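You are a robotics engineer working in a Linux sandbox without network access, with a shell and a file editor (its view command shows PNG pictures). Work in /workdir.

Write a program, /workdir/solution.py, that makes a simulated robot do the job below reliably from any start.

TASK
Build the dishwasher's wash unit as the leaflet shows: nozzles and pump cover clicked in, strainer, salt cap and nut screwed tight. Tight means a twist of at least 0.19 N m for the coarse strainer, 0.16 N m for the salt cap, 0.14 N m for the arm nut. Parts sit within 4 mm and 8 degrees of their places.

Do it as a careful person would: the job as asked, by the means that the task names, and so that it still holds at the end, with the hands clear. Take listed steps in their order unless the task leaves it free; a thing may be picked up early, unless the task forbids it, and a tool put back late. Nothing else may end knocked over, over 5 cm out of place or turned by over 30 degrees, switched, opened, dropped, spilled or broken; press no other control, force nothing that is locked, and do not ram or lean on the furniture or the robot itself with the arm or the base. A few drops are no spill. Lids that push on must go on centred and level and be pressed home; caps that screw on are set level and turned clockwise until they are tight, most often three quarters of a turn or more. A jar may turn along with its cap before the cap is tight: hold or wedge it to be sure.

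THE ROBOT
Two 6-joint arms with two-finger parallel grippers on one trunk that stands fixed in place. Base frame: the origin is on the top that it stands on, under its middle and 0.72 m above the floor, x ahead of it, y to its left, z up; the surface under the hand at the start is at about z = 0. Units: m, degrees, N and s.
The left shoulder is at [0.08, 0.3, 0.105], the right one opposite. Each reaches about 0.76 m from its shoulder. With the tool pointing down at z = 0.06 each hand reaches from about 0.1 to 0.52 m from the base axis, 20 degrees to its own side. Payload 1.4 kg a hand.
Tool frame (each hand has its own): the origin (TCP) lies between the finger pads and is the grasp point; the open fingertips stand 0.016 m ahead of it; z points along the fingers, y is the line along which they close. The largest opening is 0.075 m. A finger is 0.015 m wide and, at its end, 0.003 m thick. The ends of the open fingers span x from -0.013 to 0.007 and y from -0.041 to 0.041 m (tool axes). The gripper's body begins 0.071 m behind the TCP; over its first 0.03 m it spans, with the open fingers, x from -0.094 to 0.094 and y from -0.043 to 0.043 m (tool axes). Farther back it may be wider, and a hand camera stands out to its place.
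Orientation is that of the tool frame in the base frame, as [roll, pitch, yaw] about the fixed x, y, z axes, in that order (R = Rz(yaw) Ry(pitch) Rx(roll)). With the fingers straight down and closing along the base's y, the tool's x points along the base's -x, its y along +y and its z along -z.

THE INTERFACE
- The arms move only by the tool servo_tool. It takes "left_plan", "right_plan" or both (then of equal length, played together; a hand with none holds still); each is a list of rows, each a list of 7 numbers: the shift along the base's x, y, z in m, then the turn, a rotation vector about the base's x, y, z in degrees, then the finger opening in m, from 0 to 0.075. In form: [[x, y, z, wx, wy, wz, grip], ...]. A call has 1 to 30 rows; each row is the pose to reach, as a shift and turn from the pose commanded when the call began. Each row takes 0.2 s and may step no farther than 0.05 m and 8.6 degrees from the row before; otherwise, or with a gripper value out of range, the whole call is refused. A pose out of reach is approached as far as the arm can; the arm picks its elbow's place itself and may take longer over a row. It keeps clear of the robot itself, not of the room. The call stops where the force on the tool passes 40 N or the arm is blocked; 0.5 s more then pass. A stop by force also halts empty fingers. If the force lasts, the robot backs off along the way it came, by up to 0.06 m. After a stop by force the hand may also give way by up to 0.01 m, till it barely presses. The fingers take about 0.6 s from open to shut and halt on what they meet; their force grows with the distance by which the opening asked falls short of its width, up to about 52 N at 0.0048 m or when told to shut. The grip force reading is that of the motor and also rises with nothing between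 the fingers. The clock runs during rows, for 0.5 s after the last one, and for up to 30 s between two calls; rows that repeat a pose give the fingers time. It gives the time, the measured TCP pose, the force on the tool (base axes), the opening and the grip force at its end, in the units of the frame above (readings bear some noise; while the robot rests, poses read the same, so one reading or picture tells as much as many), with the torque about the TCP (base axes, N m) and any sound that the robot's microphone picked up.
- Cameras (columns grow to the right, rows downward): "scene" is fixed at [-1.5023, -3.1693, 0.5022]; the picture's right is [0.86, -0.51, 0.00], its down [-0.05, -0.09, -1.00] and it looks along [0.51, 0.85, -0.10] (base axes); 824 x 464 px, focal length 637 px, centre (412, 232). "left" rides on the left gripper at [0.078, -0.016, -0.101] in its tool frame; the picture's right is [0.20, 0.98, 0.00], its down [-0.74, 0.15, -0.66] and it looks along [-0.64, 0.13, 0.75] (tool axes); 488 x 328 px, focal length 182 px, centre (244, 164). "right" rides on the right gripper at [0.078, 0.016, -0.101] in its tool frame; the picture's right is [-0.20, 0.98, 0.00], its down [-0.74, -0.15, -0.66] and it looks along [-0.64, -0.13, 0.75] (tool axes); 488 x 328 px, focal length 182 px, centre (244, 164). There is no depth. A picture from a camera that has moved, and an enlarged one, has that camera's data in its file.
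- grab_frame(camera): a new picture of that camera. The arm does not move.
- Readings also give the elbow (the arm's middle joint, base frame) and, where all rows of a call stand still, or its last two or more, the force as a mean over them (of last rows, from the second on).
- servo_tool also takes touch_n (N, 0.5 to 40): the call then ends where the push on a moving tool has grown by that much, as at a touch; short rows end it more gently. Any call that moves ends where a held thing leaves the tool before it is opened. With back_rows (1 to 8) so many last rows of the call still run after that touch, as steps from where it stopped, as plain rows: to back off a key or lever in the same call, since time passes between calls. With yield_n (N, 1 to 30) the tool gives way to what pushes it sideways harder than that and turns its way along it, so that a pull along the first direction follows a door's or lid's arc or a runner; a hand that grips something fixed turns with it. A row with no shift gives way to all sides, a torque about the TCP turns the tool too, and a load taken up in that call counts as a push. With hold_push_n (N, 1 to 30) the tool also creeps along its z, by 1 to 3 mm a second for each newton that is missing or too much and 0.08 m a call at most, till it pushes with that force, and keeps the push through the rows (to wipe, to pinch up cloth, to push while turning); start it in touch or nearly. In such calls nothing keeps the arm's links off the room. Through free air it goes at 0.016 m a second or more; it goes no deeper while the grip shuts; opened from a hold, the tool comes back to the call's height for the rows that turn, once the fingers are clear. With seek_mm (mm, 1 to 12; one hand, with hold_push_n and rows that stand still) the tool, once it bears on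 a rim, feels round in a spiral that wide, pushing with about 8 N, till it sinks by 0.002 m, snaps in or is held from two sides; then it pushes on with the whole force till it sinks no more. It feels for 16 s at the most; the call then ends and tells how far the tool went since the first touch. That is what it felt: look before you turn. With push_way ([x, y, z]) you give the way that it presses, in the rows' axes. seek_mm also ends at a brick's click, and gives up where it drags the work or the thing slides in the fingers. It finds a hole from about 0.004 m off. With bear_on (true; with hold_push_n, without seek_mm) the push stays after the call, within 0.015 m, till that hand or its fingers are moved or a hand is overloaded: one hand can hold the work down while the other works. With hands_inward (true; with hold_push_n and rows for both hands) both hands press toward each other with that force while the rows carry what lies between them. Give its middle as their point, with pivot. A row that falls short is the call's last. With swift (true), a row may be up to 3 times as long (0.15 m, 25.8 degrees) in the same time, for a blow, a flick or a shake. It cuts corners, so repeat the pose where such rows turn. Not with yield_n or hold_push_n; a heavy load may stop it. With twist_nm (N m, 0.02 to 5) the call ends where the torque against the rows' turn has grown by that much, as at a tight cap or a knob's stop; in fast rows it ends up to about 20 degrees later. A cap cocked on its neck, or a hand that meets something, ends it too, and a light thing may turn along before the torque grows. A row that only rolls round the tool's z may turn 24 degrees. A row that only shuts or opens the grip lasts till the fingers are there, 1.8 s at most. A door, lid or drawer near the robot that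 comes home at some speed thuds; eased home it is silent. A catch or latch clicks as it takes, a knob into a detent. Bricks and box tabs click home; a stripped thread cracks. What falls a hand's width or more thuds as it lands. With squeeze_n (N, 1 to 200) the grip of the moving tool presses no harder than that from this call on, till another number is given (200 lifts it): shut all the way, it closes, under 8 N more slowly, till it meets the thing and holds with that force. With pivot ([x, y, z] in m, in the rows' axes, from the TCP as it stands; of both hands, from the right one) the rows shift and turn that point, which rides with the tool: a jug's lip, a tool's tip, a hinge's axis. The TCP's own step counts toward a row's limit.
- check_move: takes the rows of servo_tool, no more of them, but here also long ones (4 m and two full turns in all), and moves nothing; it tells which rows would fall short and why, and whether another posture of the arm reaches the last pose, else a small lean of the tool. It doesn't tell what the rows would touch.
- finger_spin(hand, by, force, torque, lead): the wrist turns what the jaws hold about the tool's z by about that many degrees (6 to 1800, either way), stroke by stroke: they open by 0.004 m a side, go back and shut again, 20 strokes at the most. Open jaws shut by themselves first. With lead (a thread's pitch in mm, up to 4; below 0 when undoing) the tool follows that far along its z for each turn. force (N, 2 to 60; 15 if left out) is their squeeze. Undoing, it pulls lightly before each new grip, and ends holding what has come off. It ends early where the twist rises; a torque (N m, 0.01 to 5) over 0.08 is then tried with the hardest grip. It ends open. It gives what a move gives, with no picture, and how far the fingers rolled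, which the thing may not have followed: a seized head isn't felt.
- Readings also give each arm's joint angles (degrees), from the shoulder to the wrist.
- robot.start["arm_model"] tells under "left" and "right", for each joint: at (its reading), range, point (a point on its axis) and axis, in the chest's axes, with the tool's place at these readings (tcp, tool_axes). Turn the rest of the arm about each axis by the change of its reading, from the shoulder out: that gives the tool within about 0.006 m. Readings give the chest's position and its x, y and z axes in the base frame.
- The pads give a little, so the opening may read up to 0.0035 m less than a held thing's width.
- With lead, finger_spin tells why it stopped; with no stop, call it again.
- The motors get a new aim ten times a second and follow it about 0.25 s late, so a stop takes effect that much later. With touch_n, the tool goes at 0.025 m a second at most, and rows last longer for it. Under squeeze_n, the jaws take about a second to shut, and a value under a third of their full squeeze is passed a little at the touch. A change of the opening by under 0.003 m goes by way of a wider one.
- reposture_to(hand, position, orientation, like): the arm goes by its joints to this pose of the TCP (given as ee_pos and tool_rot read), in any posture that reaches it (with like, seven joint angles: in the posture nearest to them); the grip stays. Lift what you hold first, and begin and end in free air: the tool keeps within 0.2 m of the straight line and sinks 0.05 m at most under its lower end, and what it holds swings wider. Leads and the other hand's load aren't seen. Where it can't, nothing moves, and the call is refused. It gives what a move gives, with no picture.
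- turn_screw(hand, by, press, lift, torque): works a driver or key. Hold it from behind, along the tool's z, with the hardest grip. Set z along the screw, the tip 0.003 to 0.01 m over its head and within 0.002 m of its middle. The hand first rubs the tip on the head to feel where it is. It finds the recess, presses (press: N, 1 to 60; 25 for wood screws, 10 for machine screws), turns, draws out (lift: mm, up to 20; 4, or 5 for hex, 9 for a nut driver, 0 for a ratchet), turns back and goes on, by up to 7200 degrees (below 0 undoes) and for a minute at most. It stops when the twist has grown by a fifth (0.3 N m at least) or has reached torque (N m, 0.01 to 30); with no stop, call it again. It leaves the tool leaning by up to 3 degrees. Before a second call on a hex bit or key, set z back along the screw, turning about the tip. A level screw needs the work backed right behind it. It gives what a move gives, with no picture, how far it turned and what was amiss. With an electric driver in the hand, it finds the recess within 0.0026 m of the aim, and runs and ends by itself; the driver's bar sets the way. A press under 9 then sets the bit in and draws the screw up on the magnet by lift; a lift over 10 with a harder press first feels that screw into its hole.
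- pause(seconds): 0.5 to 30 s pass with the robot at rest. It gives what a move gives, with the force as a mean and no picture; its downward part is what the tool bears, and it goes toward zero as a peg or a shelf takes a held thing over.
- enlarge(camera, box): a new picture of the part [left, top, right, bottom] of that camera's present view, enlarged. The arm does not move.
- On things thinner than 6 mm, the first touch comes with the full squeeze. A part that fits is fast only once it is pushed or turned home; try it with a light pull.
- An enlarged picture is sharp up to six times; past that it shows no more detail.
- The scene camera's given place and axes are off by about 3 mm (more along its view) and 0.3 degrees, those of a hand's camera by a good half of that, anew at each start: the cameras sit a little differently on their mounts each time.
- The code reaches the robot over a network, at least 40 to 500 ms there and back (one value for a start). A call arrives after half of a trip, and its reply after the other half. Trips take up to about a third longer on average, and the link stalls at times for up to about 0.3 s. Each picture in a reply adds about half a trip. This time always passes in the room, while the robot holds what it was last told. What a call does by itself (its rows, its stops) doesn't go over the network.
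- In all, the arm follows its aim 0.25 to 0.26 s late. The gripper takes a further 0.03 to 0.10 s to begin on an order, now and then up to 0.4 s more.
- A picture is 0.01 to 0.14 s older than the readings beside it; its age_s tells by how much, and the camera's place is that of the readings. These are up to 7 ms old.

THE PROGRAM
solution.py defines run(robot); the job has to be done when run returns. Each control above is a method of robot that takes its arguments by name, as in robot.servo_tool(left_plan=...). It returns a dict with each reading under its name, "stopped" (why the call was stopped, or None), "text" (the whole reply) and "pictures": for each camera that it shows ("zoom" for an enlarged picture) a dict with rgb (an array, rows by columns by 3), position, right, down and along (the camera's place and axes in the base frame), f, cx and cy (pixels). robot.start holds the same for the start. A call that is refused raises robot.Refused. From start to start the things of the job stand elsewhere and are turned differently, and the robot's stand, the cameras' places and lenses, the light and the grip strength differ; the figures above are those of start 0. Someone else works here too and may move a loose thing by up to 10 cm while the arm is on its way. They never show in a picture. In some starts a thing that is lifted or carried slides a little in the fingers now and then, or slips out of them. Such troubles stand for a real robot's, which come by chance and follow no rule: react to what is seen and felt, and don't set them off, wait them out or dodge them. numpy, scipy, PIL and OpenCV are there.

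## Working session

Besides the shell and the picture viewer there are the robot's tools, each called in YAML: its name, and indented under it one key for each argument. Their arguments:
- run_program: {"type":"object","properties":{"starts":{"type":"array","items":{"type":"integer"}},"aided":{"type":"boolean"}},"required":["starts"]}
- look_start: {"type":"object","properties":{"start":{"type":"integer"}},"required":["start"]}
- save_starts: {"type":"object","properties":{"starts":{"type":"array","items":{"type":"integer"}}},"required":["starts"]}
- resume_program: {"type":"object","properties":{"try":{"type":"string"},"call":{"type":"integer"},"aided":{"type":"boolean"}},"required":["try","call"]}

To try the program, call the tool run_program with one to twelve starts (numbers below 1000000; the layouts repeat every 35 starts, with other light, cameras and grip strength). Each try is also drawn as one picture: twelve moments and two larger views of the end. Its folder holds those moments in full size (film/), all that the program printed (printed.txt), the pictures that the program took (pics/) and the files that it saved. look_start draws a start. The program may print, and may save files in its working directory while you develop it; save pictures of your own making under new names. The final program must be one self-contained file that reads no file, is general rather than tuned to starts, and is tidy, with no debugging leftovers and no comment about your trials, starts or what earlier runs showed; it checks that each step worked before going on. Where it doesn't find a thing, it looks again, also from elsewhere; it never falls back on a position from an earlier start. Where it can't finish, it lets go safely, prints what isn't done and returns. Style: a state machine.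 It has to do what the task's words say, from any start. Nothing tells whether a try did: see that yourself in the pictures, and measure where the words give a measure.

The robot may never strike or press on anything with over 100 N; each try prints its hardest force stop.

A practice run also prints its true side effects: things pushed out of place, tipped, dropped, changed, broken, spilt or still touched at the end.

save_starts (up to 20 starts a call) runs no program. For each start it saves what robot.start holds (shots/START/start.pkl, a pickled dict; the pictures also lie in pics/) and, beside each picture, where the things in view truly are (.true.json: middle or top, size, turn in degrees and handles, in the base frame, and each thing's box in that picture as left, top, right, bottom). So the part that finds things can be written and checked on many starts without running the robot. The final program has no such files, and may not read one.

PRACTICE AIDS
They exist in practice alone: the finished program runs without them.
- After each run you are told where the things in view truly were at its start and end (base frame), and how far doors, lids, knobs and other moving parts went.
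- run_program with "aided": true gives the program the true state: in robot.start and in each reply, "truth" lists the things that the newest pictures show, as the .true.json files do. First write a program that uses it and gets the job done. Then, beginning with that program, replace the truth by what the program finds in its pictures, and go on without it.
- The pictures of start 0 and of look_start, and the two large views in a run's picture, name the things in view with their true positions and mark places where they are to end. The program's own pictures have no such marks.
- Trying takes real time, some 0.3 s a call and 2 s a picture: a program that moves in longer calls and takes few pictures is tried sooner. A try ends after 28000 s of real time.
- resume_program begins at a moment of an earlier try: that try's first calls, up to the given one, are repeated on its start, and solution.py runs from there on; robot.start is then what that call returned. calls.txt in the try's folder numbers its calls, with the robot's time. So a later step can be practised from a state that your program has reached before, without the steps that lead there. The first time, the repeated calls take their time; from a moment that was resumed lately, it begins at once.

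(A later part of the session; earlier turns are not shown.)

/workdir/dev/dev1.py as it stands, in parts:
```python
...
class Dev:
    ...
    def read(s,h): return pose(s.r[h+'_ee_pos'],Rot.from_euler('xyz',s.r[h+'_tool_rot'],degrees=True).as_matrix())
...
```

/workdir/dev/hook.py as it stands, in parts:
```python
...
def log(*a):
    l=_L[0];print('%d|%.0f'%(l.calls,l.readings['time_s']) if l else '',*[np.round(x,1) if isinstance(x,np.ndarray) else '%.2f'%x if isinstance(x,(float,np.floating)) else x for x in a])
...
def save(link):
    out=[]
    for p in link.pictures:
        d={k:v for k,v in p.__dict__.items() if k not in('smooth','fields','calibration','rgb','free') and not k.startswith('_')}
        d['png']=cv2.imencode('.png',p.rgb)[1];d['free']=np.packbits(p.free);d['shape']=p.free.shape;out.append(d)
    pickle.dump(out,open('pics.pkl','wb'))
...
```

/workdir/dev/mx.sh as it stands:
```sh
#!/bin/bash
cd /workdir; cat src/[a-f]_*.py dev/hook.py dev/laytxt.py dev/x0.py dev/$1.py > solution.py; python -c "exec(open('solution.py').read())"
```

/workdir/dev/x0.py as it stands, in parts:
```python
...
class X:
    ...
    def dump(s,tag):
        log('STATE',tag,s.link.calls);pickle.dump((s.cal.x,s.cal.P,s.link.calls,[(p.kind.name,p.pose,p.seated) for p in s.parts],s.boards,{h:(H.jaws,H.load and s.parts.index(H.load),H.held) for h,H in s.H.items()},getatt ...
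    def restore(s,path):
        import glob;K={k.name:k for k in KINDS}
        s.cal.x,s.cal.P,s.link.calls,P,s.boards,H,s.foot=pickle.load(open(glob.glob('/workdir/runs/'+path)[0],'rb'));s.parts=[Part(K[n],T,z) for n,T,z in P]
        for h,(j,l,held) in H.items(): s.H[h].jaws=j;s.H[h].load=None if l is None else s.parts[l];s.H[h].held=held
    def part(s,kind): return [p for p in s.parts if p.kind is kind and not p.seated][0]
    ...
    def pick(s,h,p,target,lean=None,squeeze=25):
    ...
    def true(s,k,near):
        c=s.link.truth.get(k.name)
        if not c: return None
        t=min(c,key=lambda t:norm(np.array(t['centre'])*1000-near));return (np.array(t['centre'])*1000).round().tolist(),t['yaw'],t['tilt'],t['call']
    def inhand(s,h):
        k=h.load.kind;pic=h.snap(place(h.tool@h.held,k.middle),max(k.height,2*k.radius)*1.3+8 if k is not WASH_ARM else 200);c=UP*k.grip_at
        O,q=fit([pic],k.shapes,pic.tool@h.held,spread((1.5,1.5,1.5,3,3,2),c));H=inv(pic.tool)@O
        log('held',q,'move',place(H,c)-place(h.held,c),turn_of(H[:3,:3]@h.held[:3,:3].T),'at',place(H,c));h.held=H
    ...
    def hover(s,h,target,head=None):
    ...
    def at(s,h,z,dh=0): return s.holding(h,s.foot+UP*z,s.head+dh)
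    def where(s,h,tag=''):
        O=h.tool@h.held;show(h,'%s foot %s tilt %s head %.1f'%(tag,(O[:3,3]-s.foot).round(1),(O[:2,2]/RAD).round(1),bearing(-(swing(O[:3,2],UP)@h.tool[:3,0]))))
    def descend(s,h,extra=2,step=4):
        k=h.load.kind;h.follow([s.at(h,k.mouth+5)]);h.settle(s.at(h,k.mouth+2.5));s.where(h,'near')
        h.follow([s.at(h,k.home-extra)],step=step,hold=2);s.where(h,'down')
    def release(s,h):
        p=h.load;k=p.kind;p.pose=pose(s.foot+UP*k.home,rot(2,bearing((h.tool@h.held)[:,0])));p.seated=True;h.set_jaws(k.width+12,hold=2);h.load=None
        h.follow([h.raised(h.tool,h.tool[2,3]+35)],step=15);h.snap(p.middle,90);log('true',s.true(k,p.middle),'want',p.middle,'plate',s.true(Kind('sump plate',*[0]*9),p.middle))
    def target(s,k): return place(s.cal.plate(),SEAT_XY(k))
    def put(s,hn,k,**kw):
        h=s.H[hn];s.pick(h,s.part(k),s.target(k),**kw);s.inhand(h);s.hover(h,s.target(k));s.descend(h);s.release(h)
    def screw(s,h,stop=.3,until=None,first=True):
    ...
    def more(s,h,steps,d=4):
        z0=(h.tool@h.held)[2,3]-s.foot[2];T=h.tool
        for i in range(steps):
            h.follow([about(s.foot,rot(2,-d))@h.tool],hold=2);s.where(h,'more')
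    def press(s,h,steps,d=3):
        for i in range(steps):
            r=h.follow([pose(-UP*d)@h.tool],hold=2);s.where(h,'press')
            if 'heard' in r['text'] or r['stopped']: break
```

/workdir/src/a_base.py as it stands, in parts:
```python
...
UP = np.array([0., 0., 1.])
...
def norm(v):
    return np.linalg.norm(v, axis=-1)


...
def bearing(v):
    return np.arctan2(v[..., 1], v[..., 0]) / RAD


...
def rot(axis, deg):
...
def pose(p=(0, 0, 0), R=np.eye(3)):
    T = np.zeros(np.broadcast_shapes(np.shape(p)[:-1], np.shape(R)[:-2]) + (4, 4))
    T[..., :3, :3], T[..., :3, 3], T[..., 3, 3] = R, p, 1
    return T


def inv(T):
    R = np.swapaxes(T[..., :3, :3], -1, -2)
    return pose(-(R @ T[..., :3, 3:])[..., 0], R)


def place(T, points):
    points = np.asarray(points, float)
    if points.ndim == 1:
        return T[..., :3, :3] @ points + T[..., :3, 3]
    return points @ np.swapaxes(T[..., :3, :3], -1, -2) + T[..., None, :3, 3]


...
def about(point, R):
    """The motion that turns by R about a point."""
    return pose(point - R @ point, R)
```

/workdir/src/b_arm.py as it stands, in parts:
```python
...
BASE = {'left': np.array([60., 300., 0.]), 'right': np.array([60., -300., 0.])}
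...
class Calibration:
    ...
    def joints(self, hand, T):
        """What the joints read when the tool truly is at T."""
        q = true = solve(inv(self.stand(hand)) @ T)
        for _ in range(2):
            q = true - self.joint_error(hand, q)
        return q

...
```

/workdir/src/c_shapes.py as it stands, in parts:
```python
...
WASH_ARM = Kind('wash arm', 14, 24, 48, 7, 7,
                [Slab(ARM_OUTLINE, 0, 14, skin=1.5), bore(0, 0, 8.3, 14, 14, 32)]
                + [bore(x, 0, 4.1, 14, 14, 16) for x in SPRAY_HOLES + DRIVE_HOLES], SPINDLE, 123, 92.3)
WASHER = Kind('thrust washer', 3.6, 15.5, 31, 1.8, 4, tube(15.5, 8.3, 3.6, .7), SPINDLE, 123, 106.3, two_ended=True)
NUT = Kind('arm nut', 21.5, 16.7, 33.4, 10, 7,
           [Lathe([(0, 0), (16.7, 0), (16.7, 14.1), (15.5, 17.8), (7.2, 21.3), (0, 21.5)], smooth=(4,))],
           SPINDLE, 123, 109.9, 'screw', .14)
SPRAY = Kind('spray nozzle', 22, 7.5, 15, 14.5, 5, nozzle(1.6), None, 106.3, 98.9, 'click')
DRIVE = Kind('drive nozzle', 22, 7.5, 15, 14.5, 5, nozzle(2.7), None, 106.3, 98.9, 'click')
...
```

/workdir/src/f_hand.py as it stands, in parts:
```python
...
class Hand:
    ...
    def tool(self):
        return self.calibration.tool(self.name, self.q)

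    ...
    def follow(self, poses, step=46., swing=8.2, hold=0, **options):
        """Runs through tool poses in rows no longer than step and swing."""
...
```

View /workdir/pics/a.png

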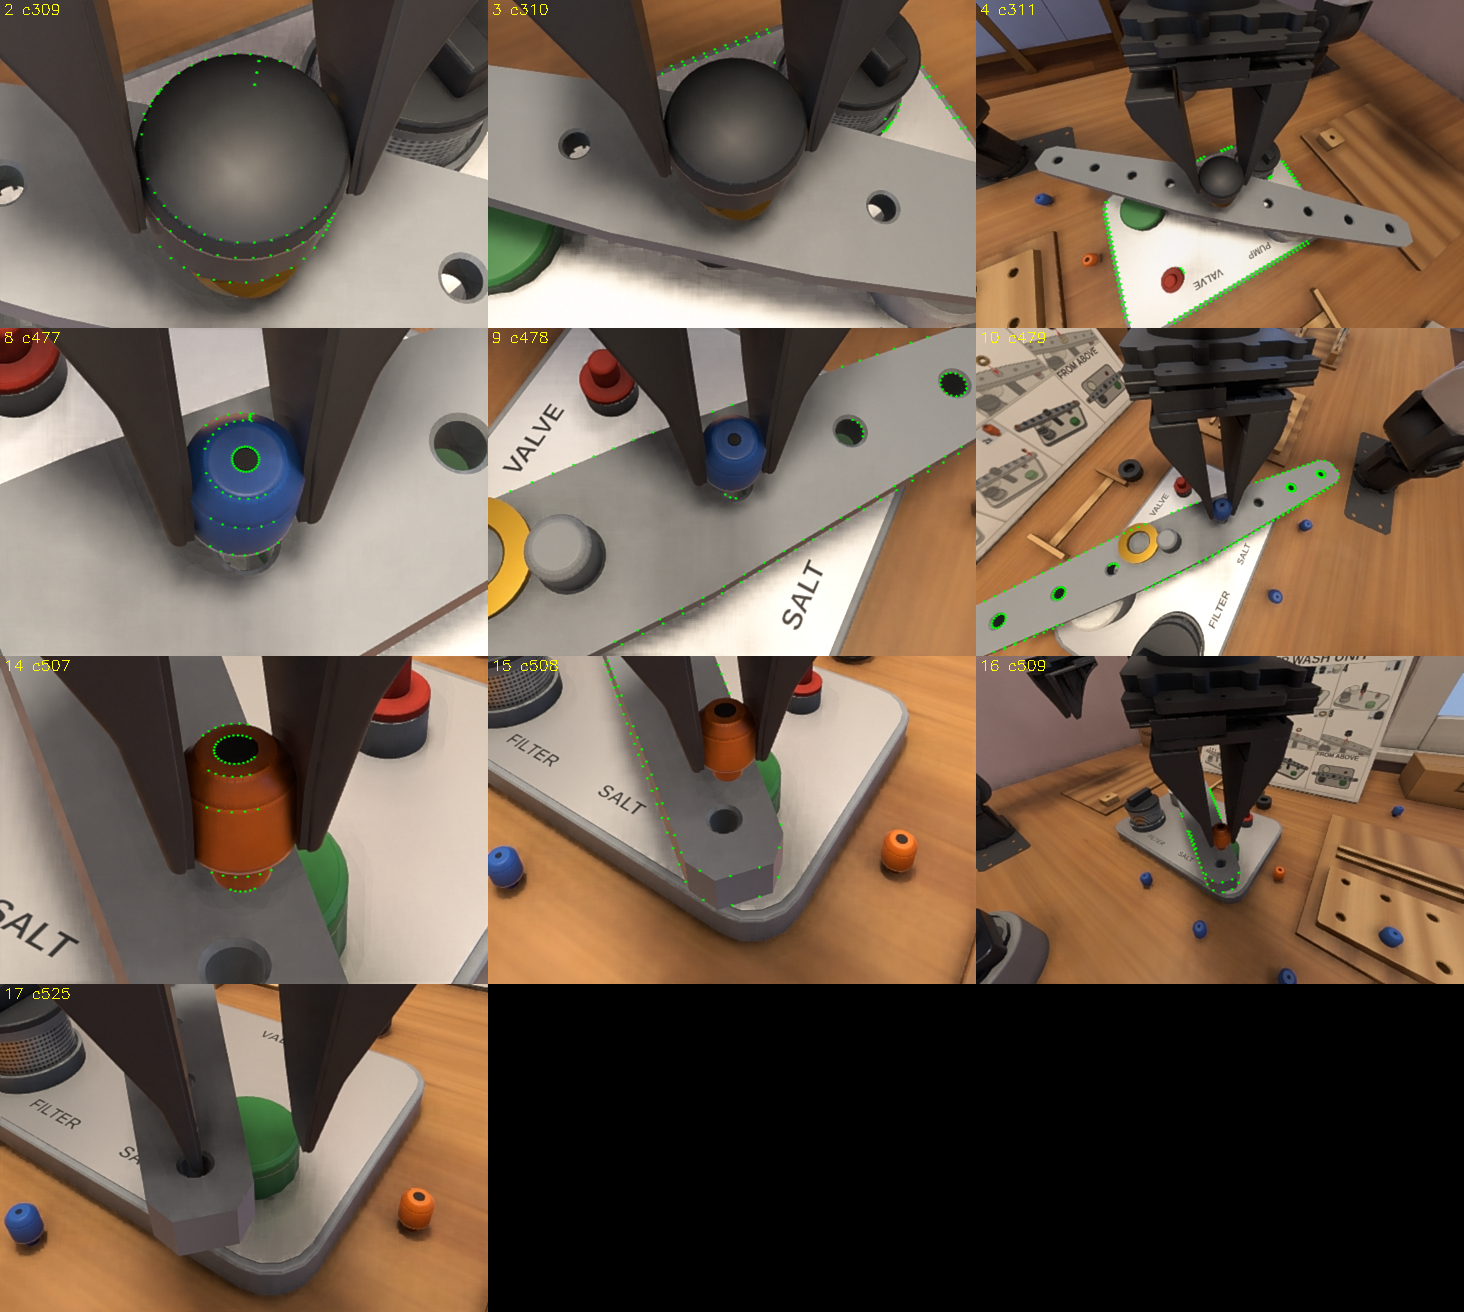

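```bash
cd /workdir
sed -i "s/15, 14.5, 5, nozzle/15, 16.5, 5, nozzle/" src/c_shapes.py
python - <<'E'
s=open('dev/x0.py').read()
i=s.index("    def press(");s=s[:i]+'''    def press(s,h,steps,d=4):
        T0=h.tool;n=h.name;rec=[];cmd=np.zeros(6)
        for i in range(steps):
            T=T0.copy();T[2,3]=h.tool[2,3]-d;q0=h.q;cmd+=s.cal.joints(n,T)-q0;r=h.follow([T],hold=2);s.where(h,'press');rec.append((cmd.copy(),h.q,r[n+'_mean force'],r[n+'_ft_torque']))
            if 'heard' in r['text'] or r['stopped']: break
        pickle.dump(rec,open('press%d.pkl'%s.link.calls,'wb'))
        h.follow([pose(UP*(T0[2,3]-h.tool[2,3]))@h.tool@inv(h.tool)@s.cal.tool(n,h.q-cmd+(rec[-1][1]-rec[0][1]))],hold=1);s.where(h,'eased')
'''
s=s.replace("h.follow([s.at(h,k.home-extra)],step=step,hold=2);s.where(h,'down')","""h.follow([s.at(h,max(k.mouth-6,k.home))],step=3,hold=1);s.where(h,'in')
        if (h.tool@h.held)[2,3]-s.foot[2]>k.mouth-2:
            h.follow([h.tool],hold=3,hold_push_n=8,seek_mm=4,push_way=[0,0,-1]);s.where(h,'sought')
        h.follow([s.at(h,k.home-extra)],step=step,hold=2);s.where(h,'down')""")
open('dev/x0.py','w').write(s)
E
cat > dev/x1.py <<'E'
def run(robot):
  d=X(robot)
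  try:
    d.restore('021_start11/state_ring.pkl');h=d.H['right']
    d.put('right',WASH_ARM,squeeze=200);d.dump('arm')
    k=WASHER;d.pick(h,d.part(k),d.target(k),squeeze=200);d.inhand(h);d.hover(h,d.target(k));d.descend(h,extra=-4);d.release(h);d.dump('washer')
    k=NUT;d.pick(h,d.part(k),d.target(k),squeeze=200,lean=0);d.inhand(h);d.hover(h,d.target(k));d.descend(h,extra=-4)
    if (h.tool@h.held)[2,3]>121: return
    d.screw(h);d.more(h,5);h.follow([about(d.foot,rot(2,10))@h.tool]);d.release(h);d.dump('nut')
    A=[p for p in d.parts if p.kind is WASH_ARM][0];log(d.true(WASH_ARM,A.middle),bearing(A.pose[:,0]));A.pose[:3,:3]=rot(2,d.true(WASH_ARM,A.middle)[1])
    for k,x in((SPRAY,48),(DRIVE,162)):
        t=min([place(A.pose,[x*s,0,0])*[1,1,0] for s in(1,-1)],key=lambda t:norm(t-BASE['right']))
        d.pick(h,d.part(k),t,squeeze=200,lean=10);d.inhand(h);d.hover(h,t);d.descend(h,extra=0);d.press(h,14);d.release(h);d.dump('n%d'%x);log(d.true(WASH_ARM,A.middle))
  finally: save(d.link)
E
dev/mx.sh x1
```

```text
(no output)
```

resume_program:
  try: "021_start11"
  call: 254
  aided: true

```text
start 11: the program crashed; ended at 486 s after 44 calls; force stops 0; side effects: none; picture: runs/025_start11/film.png
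truly, at the start (base frame, m): sump plate middle [0.28, -0.041, 0.062], turned -91.0 degrees; check valve middle [0.311, 0.364, 0.023], turned 161.0 degrees; mesh sleeve middle [0.242, 0.323, 0.028], turned 152.0 degrees; arm pillar middle [0.532, 0.266, 0.031], turned 56.0 degrees; bearing ring middle [0.35, -0.29, 0.02], turned -90.0 degrees; wash arm middle [0.445, -0.03, 0.019], turned -90.0 degrees; thrust washer middle [0.35, -0.38, 0.018], turned -90.0 degrees; pump cover middle [0.125, 0.079, 0.017], turned 41.0 degrees; coarse strainer middle [0.433, 0.364, 0.038], turned -177.0 degrees; salt cap middle [0.381, 0.281, 0.019], turned 147.0 degrees; arm nut middle [0.138, -0.386, 0.011], turned 88.0 degrees; drive nozzle middle [0.467, -0.295, 0.011], turned 9.0 degrees; spray nozzle middle [0.321, -0.481, 0.011], turned -30.0 degrees; spray nozzle middle [0.516, -0.341, 0.011], turned -54.0 degrees; sump board middle [0.339, 0.276, 0.012], turned -88.0 degrees; nozzle board middle [0.33, -0.335, 0.01], turned -90.0 degrees
truly, at the end (base frame, m): sump plate middle [0.28, -0.04, 0.062], turned -91.0 degrees; check valve middle [0.327, -0.116, 0.039], turned 141.0 degrees; mesh sleeve middle [0.241, 0.042, 0.042], turned 140.0 degrees; wash arm middle [0.28, -0.04, 0.099], turned -128.0 degrees; thrust washer middle [0.284, -0.038, 0.119], turned 30.0 degrees; pump cover middle [0.329, 0.034, 0.039], turned 143.0 degrees; coarse strainer middle [0.241, 0.042, 0.054], turned 7.0 degrees; arm nut middle [0.138, -0.386, 0.011], turned 88.0 degrees; spray nozzle middle [0.321, -0.481, 0.011], turned -30.0 degrees; sump board middle [0.339, 0.276, 0.012], turned -88.0 degrees; nozzle board middle [0.33, -0.335, 0.01], turned -90.0 degrees; tall hoop middle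 [0.25, -0.59, 0.064], turned -90.0 degrees; low hoop middle [0.25, -0.624, 0.048], turned -90.0 degrees; low hoop middle [0.25, -0.658, 0.048], turned -90.0 degrees; tall hoop middle [0.25, -0.692, 0.064], turned -90.0 degrees; hoop board middle [0.305, -0.675, 0.016], turned -90.0 degrees
74)
274|426 STATE arm 274
275|426 plan thrust washer right lean 5.00 head 15.00 0.20 19.02
275|426 travel right cost 3.3 top 160
277|434 pick fit 0.65 [ 1.   1.9  5.2  0.3 -0.7  0. ] ([350.0, -380.0, 18.0], -90.0, 0, 277)
280|439 shut [ 352.3 -381.    35.5] F [ 1.1 -0.2  0.6] T [-0.02, 0.08, 0.02] o 30.6 59.60
282|440 held 0.69 move [0.1 0.2 0.1] [-0.2  0.3  0. ] at [ 1.4 -0.3 12.4]
282|440 head 52.50 19.40 ok [45.  52.5 60. ]
282|440 travel right cost 4.2 top 162
284|447 held 0.73 move [-0.  0. -0.] [-0.1 -0.   0. ] at [ 1.4 -0.3 12.4]
286|447 seat 0.86 [-1.   1.9 -0.6]
290|453 near foot [  0.1   0.3 127.2] tilt [-0.1  0. ] head 52.4 [279.1 -38.5 140.8] F [ 0.5 -0.3  2.5] T [-0.01, -0.05, -0.02] o 30.6 59.80
291|455 in foot [  0.2   0.3 126.6] tilt [-0.7 -0.8] head 52.6 [279.  -38.6 140.3] F [2.1 1.4 8.8] T [-0.07, -0.01, -0.02] o 30.6 60.00
292|472  # servo_tool  the right tool went since the first touch: [0.0007, -0.0002, -0.0004]
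292|472 sought foot [  1.6   0.  126.2] tilt [-0.3 -1.1] head 52.2 [280.4 -39.  139.9] F [-0.1 -0.   9.1] T [-0.1, 0.03, 0.03] o 30.6 59.90
293|474 down foot [  0.5   0.5 125.6] tilt [-1.4 -1.3] head 52.7 [279.1 -38.5 139.3] F [-0.  -0.2 17. ] T [-0.06, 0.08, -0.02] o 30.6 60.40
296|477 true ([284.0, -38.0, 119.0], 30.0, 50, 296) want [279.  -39.2 107.5] plate ([280.0, -40.0, 62.0], -91.0, 0, 296)
296|477 STATE washer 296
297|477 plan arm nut right lean 0.00 head 180.00 2.64 2.81
297|477 travel right cost 3.3 top 192
298|486  # servo_tool stopped in row 24 (right hand): the arm was blocked (arm near the robot's body); the commanded pose is now the measured one 
Traceback (most recent call last):
  File "solution.py", line 1014, in run
    k=NUT;d.pick(h,d.part(k),d.target(k),squeeze=200,lean=0);d.inhand(h);d.hover(h,d.target(k));d.descend(h,extra=-4)
          ~~~~~~^^^^^^^^^^^^^^^^^^^^^^^^^^^^^^^^^^^^^^^^^^^^
  File "solution.py", line 937, in pick
    h.travel(pose(UP*30)@T,s.room(h),75)
    ~~~~~~~~^^^^^^^^^^^^^^^^^^^^^^^^^^^^
  File "solution.py", line 879, in travel
    raise Trouble(f"the {self.name} hand was stopped: {reply['stopped']}")
<run_path>.Trouble: the right hand was stopped: stopped in row 24 (right hand): the arm was blocked (arm near the robot's body); the commanded pose is now the measured one
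```

```bash
cd /workdir; ls; ls src dev; wc -l src/*.py dev/*.py
```

```text
dev
pics
runs
shots
solution.py
src
start0
dev:
G.pkl
arm0.py
bun.py
dev1.py
dev2.py
dv.py
e1.py
e2.py
e3.py
e4.py
e5.py
e6.py
e7.py
e8.py
f1.py
geo.py
hook.py
k1.py
k2.py
kin.py
lay.py
layouts.pkl
laytxt.py
lib0.py
mk.sh
mos.py
mx.sh
p1.py
p2.py
p3.py
p4.py
p5.py
pl.pkl
pl.py
pl2.pkl
t.py
tab.py
tab2.py
v.py
vis0.py
x0.py
x1.py

src:
a_base.py
b_arm.py
c_shapes.py
d_vision.py
e_plan.py
f_hand.py
   100 src/a_base.py
   142 src/b_arm.py
   207 src/c_shapes.py
   160 src/d_vision.py
   113 src/e_plan.py
   159 src/f_hand.py
    71 dev/arm0.py
    25 dev/bun.py
    94 dev/dev1.py
   134 dev/dev2.py
    11 dev/dv.py
    31 dev/e1.py
    36 dev/e2.py
    14 dev/e3.py
    24 dev/e4.py
    21 dev/e5.py
    28 dev/e6.py
     9 dev/e7.py
    28 dev/e8.py
    42 dev/f1.py
    15 dev/geo.py
    19 dev/hook.py
    23 dev/k1.py
    23 dev/k2.py
    45 dev/kin.py
    41 dev/lay.py
     1 dev/laytxt.py
   102 dev/lib0.py
    19 dev/mos.py
    24 dev/p1.py
    38 dev/p2.py
    13 dev/p3.py
    17 dev/p4.py
    28 dev/p5.py
     4 dev/pl.py
    18 dev/t.py
     9 dev/tab.py
    10 dev/tab2.py
    14 dev/v.py
   169 dev/vis0.py
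   106 dev/x0.py
    14 dev/x1.py
  2201 total
```

```bash
cd /workdir; cat src/a_base.py src/b_arm.py
```

```text
"""Builds the dishwasher's wash unit.

Lengths are in millimetres and angles in degrees, except where the robot is called.
Poses are 4 x 4 matrices; a part's own z runs up its axis from its foot.
"""
from dataclasses import dataclass

import cv2
import numpy as np
from scipy.spatial import ConvexHull
from scipy.spatial.transform import Rotation

HANDS = ('left', 'right')
UP = np.array([0., 0., 1.])
RAD = np.pi / 180


# ---------------------------------------------------------------- geometry

def norm(v):
    return np.linalg.norm(v, axis=-1)


def unit(v):
    return v / np.maximum(norm(v), 1e-12)[..., None]


def angle(a, b):
    return np.arctan2(norm(np.cross(a, b)), (a * b).sum(-1)) / RAD


def bearing(v):
    return np.arctan2(v[..., 1], v[..., 0]) / RAD


def wrap(deg, period=360):
    return (deg + period / 2) % period - period / 2


def rot(axis, deg):
    c, s = np.cos(np.multiply(deg, RAD)), np.sin(np.multiply(deg, RAD))
    j, k = (axis + 1) % 3, (axis + 2) % 3
    R = np.zeros(np.shape(c) + (3, 3))
    R[..., axis, axis] = 1
    R[..., j, j] = R[..., k, k] = c
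    R[..., k, j], R[..., j, k] = s, -s
    return R


def turn(vector):
    return Rotation.from_rotvec(np.multiply(vector, RAD)).as_matrix()


def turn_of(R):
    return Rotation.from_matrix(R).as_rotvec() / RAD


def swing(a, b):
    """The least rotation that takes direction a to b."""
    return turn(unit(np.cross(a, b) + [1e-9, 0, 0]) * angle(a, b))


def pose(p=(0, 0, 0), R=np.eye(3)):
    T = np.zeros(np.broadcast_shapes(np.shape(p)[:-1], np.shape(R)[:-2]) + (4, 4))
    T[..., :3, :3], T[..., :3, 3], T[..., 3, 3] = R, p, 1
    return T


def inv(T):
    R = np.swapaxes(T[..., :3, :3], -1, -2)
    return pose(-(R @ T[..., :3, 3:])[..., 0], R)


def place(T, points):
    points = np.asarray(points, float)
    if points.ndim == 1:
        return T[..., :3, :3] @ points + T[..., :3, 3]
    return points @ np.swapaxes(T[..., :3, :3], -1, -2) + T[..., None, :3, 3]


def twist(d):
    return pose(d[..., :3], turn(d[..., 3:]))


def twist_of(T):
    return np.concatenate([T[..., :3, 3], turn_of(T[..., :3, :3])], -1)


def between(A, B, n):
    """n poses on the straight way from A (left out) to B."""
    t = np.arange(1, n + 1)[:, None] / n
    R = turn(t * turn_of(B[:3, :3] @ A[:3, :3].T)) @ A[:3, :3]
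    return pose(A[:3, 3] + t * (B[:3, 3] - A[:3, 3]), R)


def about(point, R):
    """The motion that turns by R about a point."""
    return pose(point - R @ point, R)


# ---------------------------------------------------------------- arm kinematics

BASE = {'left': np.array([60., 300., 0.]), 'right': np.array([60., -300., 0.])}
MOUNT = {'left': pose([78, -16, -100.3], turn([-34.35, -27.95, 74.70])),
         'right': pose([78, 16, -100.3], turn([-29.52, -36.24, 96.83]))}
DOWN = np.diag([-1., 1., -1.])
JOINT_LOW = np.array([-140, -88, 2, -88, -88, -118])
JOINT_HIGH = np.array([140, 118, 175, 88, 88, 118])
SHOULDER, UPPER_ARM = np.array([20., 0, 105]), np.array([0., 0, 264])
FOREARM, WRIST, GRIPPER = np.array([245., 0, 60]), np.array([74., 0, 0]), np.array([44., 0, 166.4])


def chain(q):
    """Joint points, the wrist link's axes and the tool pose, from the arm's own base."""
    waist, fore = rot(2, q[..., 0]), q[..., 1] + q[..., 2] - 90
    link = waist @ rot(1, fore + q[..., 3])
    steps = [waist @ SHOULDER, waist @ rot(1, q[..., 1]) @ UPPER_ARM, waist @ rot(1, fore) @ FOREARM, link @ WRIST]
    points = np.cumsum(np.stack(steps, -2), -2)
    R = link @ rot(2, q[..., 4]) @ rot(0, q[..., 5]) @ rot(1, 90)
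    return points, link, pose(points[..., 3, :] + R @ GRIPPER, R)


def solve(T):
    """Joint angles for a tool pose given from the arm's own base; NaN where out of reach."""
    R = T[..., :3, :3]
    wrist = T[..., :3, 3] - R @ GRIPPER
    waist = bearing(wrist)
    L = rot(2, -waist) @ R
    pitch = np.arctan2(-L[..., 2, 2], L[..., 0, 2])
    side = np.arcsin(np.clip(L[..., 1, 2], -1, 1)) / RAD
    r = norm(wrist[..., :2]) - SHOULDER[0] - WRIST[0] * np.cos(pitch)
    z = wrist[..., 2] - SHOULDER[2] + WRIST[0] * np.sin(pitch)
    a, b, d = norm(UPPER_ARM), norm(FOREARM), np.hypot(r, z)
    with np.errstate(invalid='ignore'):
        upper = 90 - (np.arctan2(z, r) + np.arccos((a * a + d * d - b * b) / (2 * a * d))) / RAD
        elbow = 180 - (np.arccos((a * a + b * b - d * d) / (2 * a * b)) - np.arctan2(FOREARM[2], FOREARM[0])) / RAD
    M = np.swapaxes(rot(1, pitch / RAD) @ rot(2, side), -1, -2) @ L
    roll = np.arctan2(M[..., 1, 0], -M[..., 2, 0]) / RAD
    return np.stack([waist, upper, elbow, pitch / RAD - upper - elbow + 90, side, roll], -1)


def slack(q):
    """Degrees left to the nearest joint limit."""
    return np.nan_to_num(np.minimum(q - JOINT_LOW, JOINT_HIGH - q).min(-1), nan=-99)


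def weight_torques(q):
    points, link, T = chain(q)
    hand = points[..., 3:, :] + 60 * T[..., None, :3, 2]
    middles = np.concatenate([(points[..., :-1, :] + points[..., 1:, :]) / 2, hand], -2)
    weights = 9.81e-3 * np.array([1.4, 1., .5, .9])
    torques = np.zeros(q.shape)
    for j in range(4):
        lever = weights[j:] @ (middles[..., j:, :] - points[..., j:j + 1, :])
        axis = link[..., :, 2 if j == 3 else 1]
        torques[..., j + 1] = lever[..., 0] * axis[..., 1] - lever[..., 1] * axis[..., 0]
    return torques


def aimed(hand, point, lean=0., yaw=0.):
    """Tool pose at a point: fingers down, leaning away from the arm's base."""
    return pose(point, rot(2, bearing(point - BASE[hand])) @ rot(1, -lean) @ rot(2, yaw) @ DOWN)


def polar(hand, inward, radius, z, lean):
    """Tool pose by the arm's swing toward the other arm, its radius and its height."""
    side = -1 if hand == 'left' else 1
    return aimed(hand, BASE[hand] + rot(2, side * inward) @ [radius, 0, z], lean)


class Calibration:
    """Kalman filter over the sump plate's place and over what parts each arm from its readings:
    joint offsets, flex under weight, joint gains, the stand and the camera's mount."""
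    MEAN = np.r_[[0] * 6, 0, .1, .1, .35, .4, 0, [0] * 18]
    SPREAD = np.r_[.7, 1, 1.7, 2.3, 1.7, 1.5, 0, .05, .1, .25, .4, 0, [1] * 6,
                   7, 4, 2, .5, .8, .1, 1.2, 1.2, 1.2, .12, .12, .12]
    OWN = {'left': slice(0, 30), 'right': slice(30, 60)}

    def __init__(self):
        self.x = np.r_[self.MEAN, self.MEAN, 0, 0, 0]
        self.P = np.diag(np.r_[self.SPREAD, self.SPREAD, 1, 1, 1] ** 2)

    def own(self, hand, x):
        return (self.x if x is None else x)[..., self.OWN[hand]]

    def joint_error(self, hand, q, x=None):
        y = self.own(hand, x)
        return y[..., :6] + y[..., 6:12] * weight_torques(q) + y[..., 12:18] * (q - [0, 10, 80, 70, 0, 0]) / 100

    def stand(self, hand, x=None):
        return pose(BASE[hand]) @ twist(self.own(hand, x)[..., 18:24])

    def tool(self, hand, q, x=None):
        """Where the tool truly is when the joints read q."""
        return self.stand(hand, x) @ chain(q + self.joint_error(hand, q, x))[2]

    def mount(self, hand, x=None):
        return MOUNT[hand] @ twist(self.own(hand, x)[..., 24:])

    def camera(self, hand, q, x=None):
        return self.tool(hand, q, x) @ self.mount(hand, x)

    def joints(self, hand, T):
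        """What the joints read when the tool truly is at T."""
        q = true = solve(inv(self.stand(hand)) @ T)
        for _ in range(2):
            q = true - self.joint_error(hand, q)
        return q

    def plate(self, x=None):
        x = self.x if x is None else x
        return pose(x[..., 60:] * [1, 1, 0], rot(2, x[..., 62]))

    def put_plate(self, T, spread):
        self.x[60:] = T[0, 3], T[1, 3], bearing(T[:, 0])
        self.P[60:], self.P[:, 60:] = 0, 0
        self.P[60:, 60:] = np.diag(np.square(spread))

    def linear(self, f):
        values = f(self.x + 1e-4 * np.eye(64, 63))
        return values[-1], (values[:-1] - values[-1]).T / 1e-4

    def spread(self, hand, q, T=None):
        """Covariance of the twist, about itself, by which a thing at T (or the plate) may seem off."""
        def view(x):
            return inv(self.camera(hand, q, x)) @ (self.plate(x) if T is None else T)
        J = self.linear(lambda x: twist_of(inv(view(self.x)) @ view(x)))[1]
        return J @ self.P @ J.T

    def update(self, miss, noise):
        x0 = self.x
        for _ in range(2):
            r, J = self.linear(miss)
            K = self.P @ J.T @ np.linalg.inv(J @ self.P @ J.T + np.diag(np.square(noise)))
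            self.x = x0 - K @ (r + J @ (x0 - self.x))
        self.P = self.P - K @ J @ self.P

    def saw_plate(self, hand, q, seen):
        """Takes in the plate's pose as seen from a hand's camera."""
        self.update(lambda x: twist_of(inv(self.plate(x)) @ self.camera(hand, q, x) @ seen), [.7] * 3 + [.17] * 3)
```

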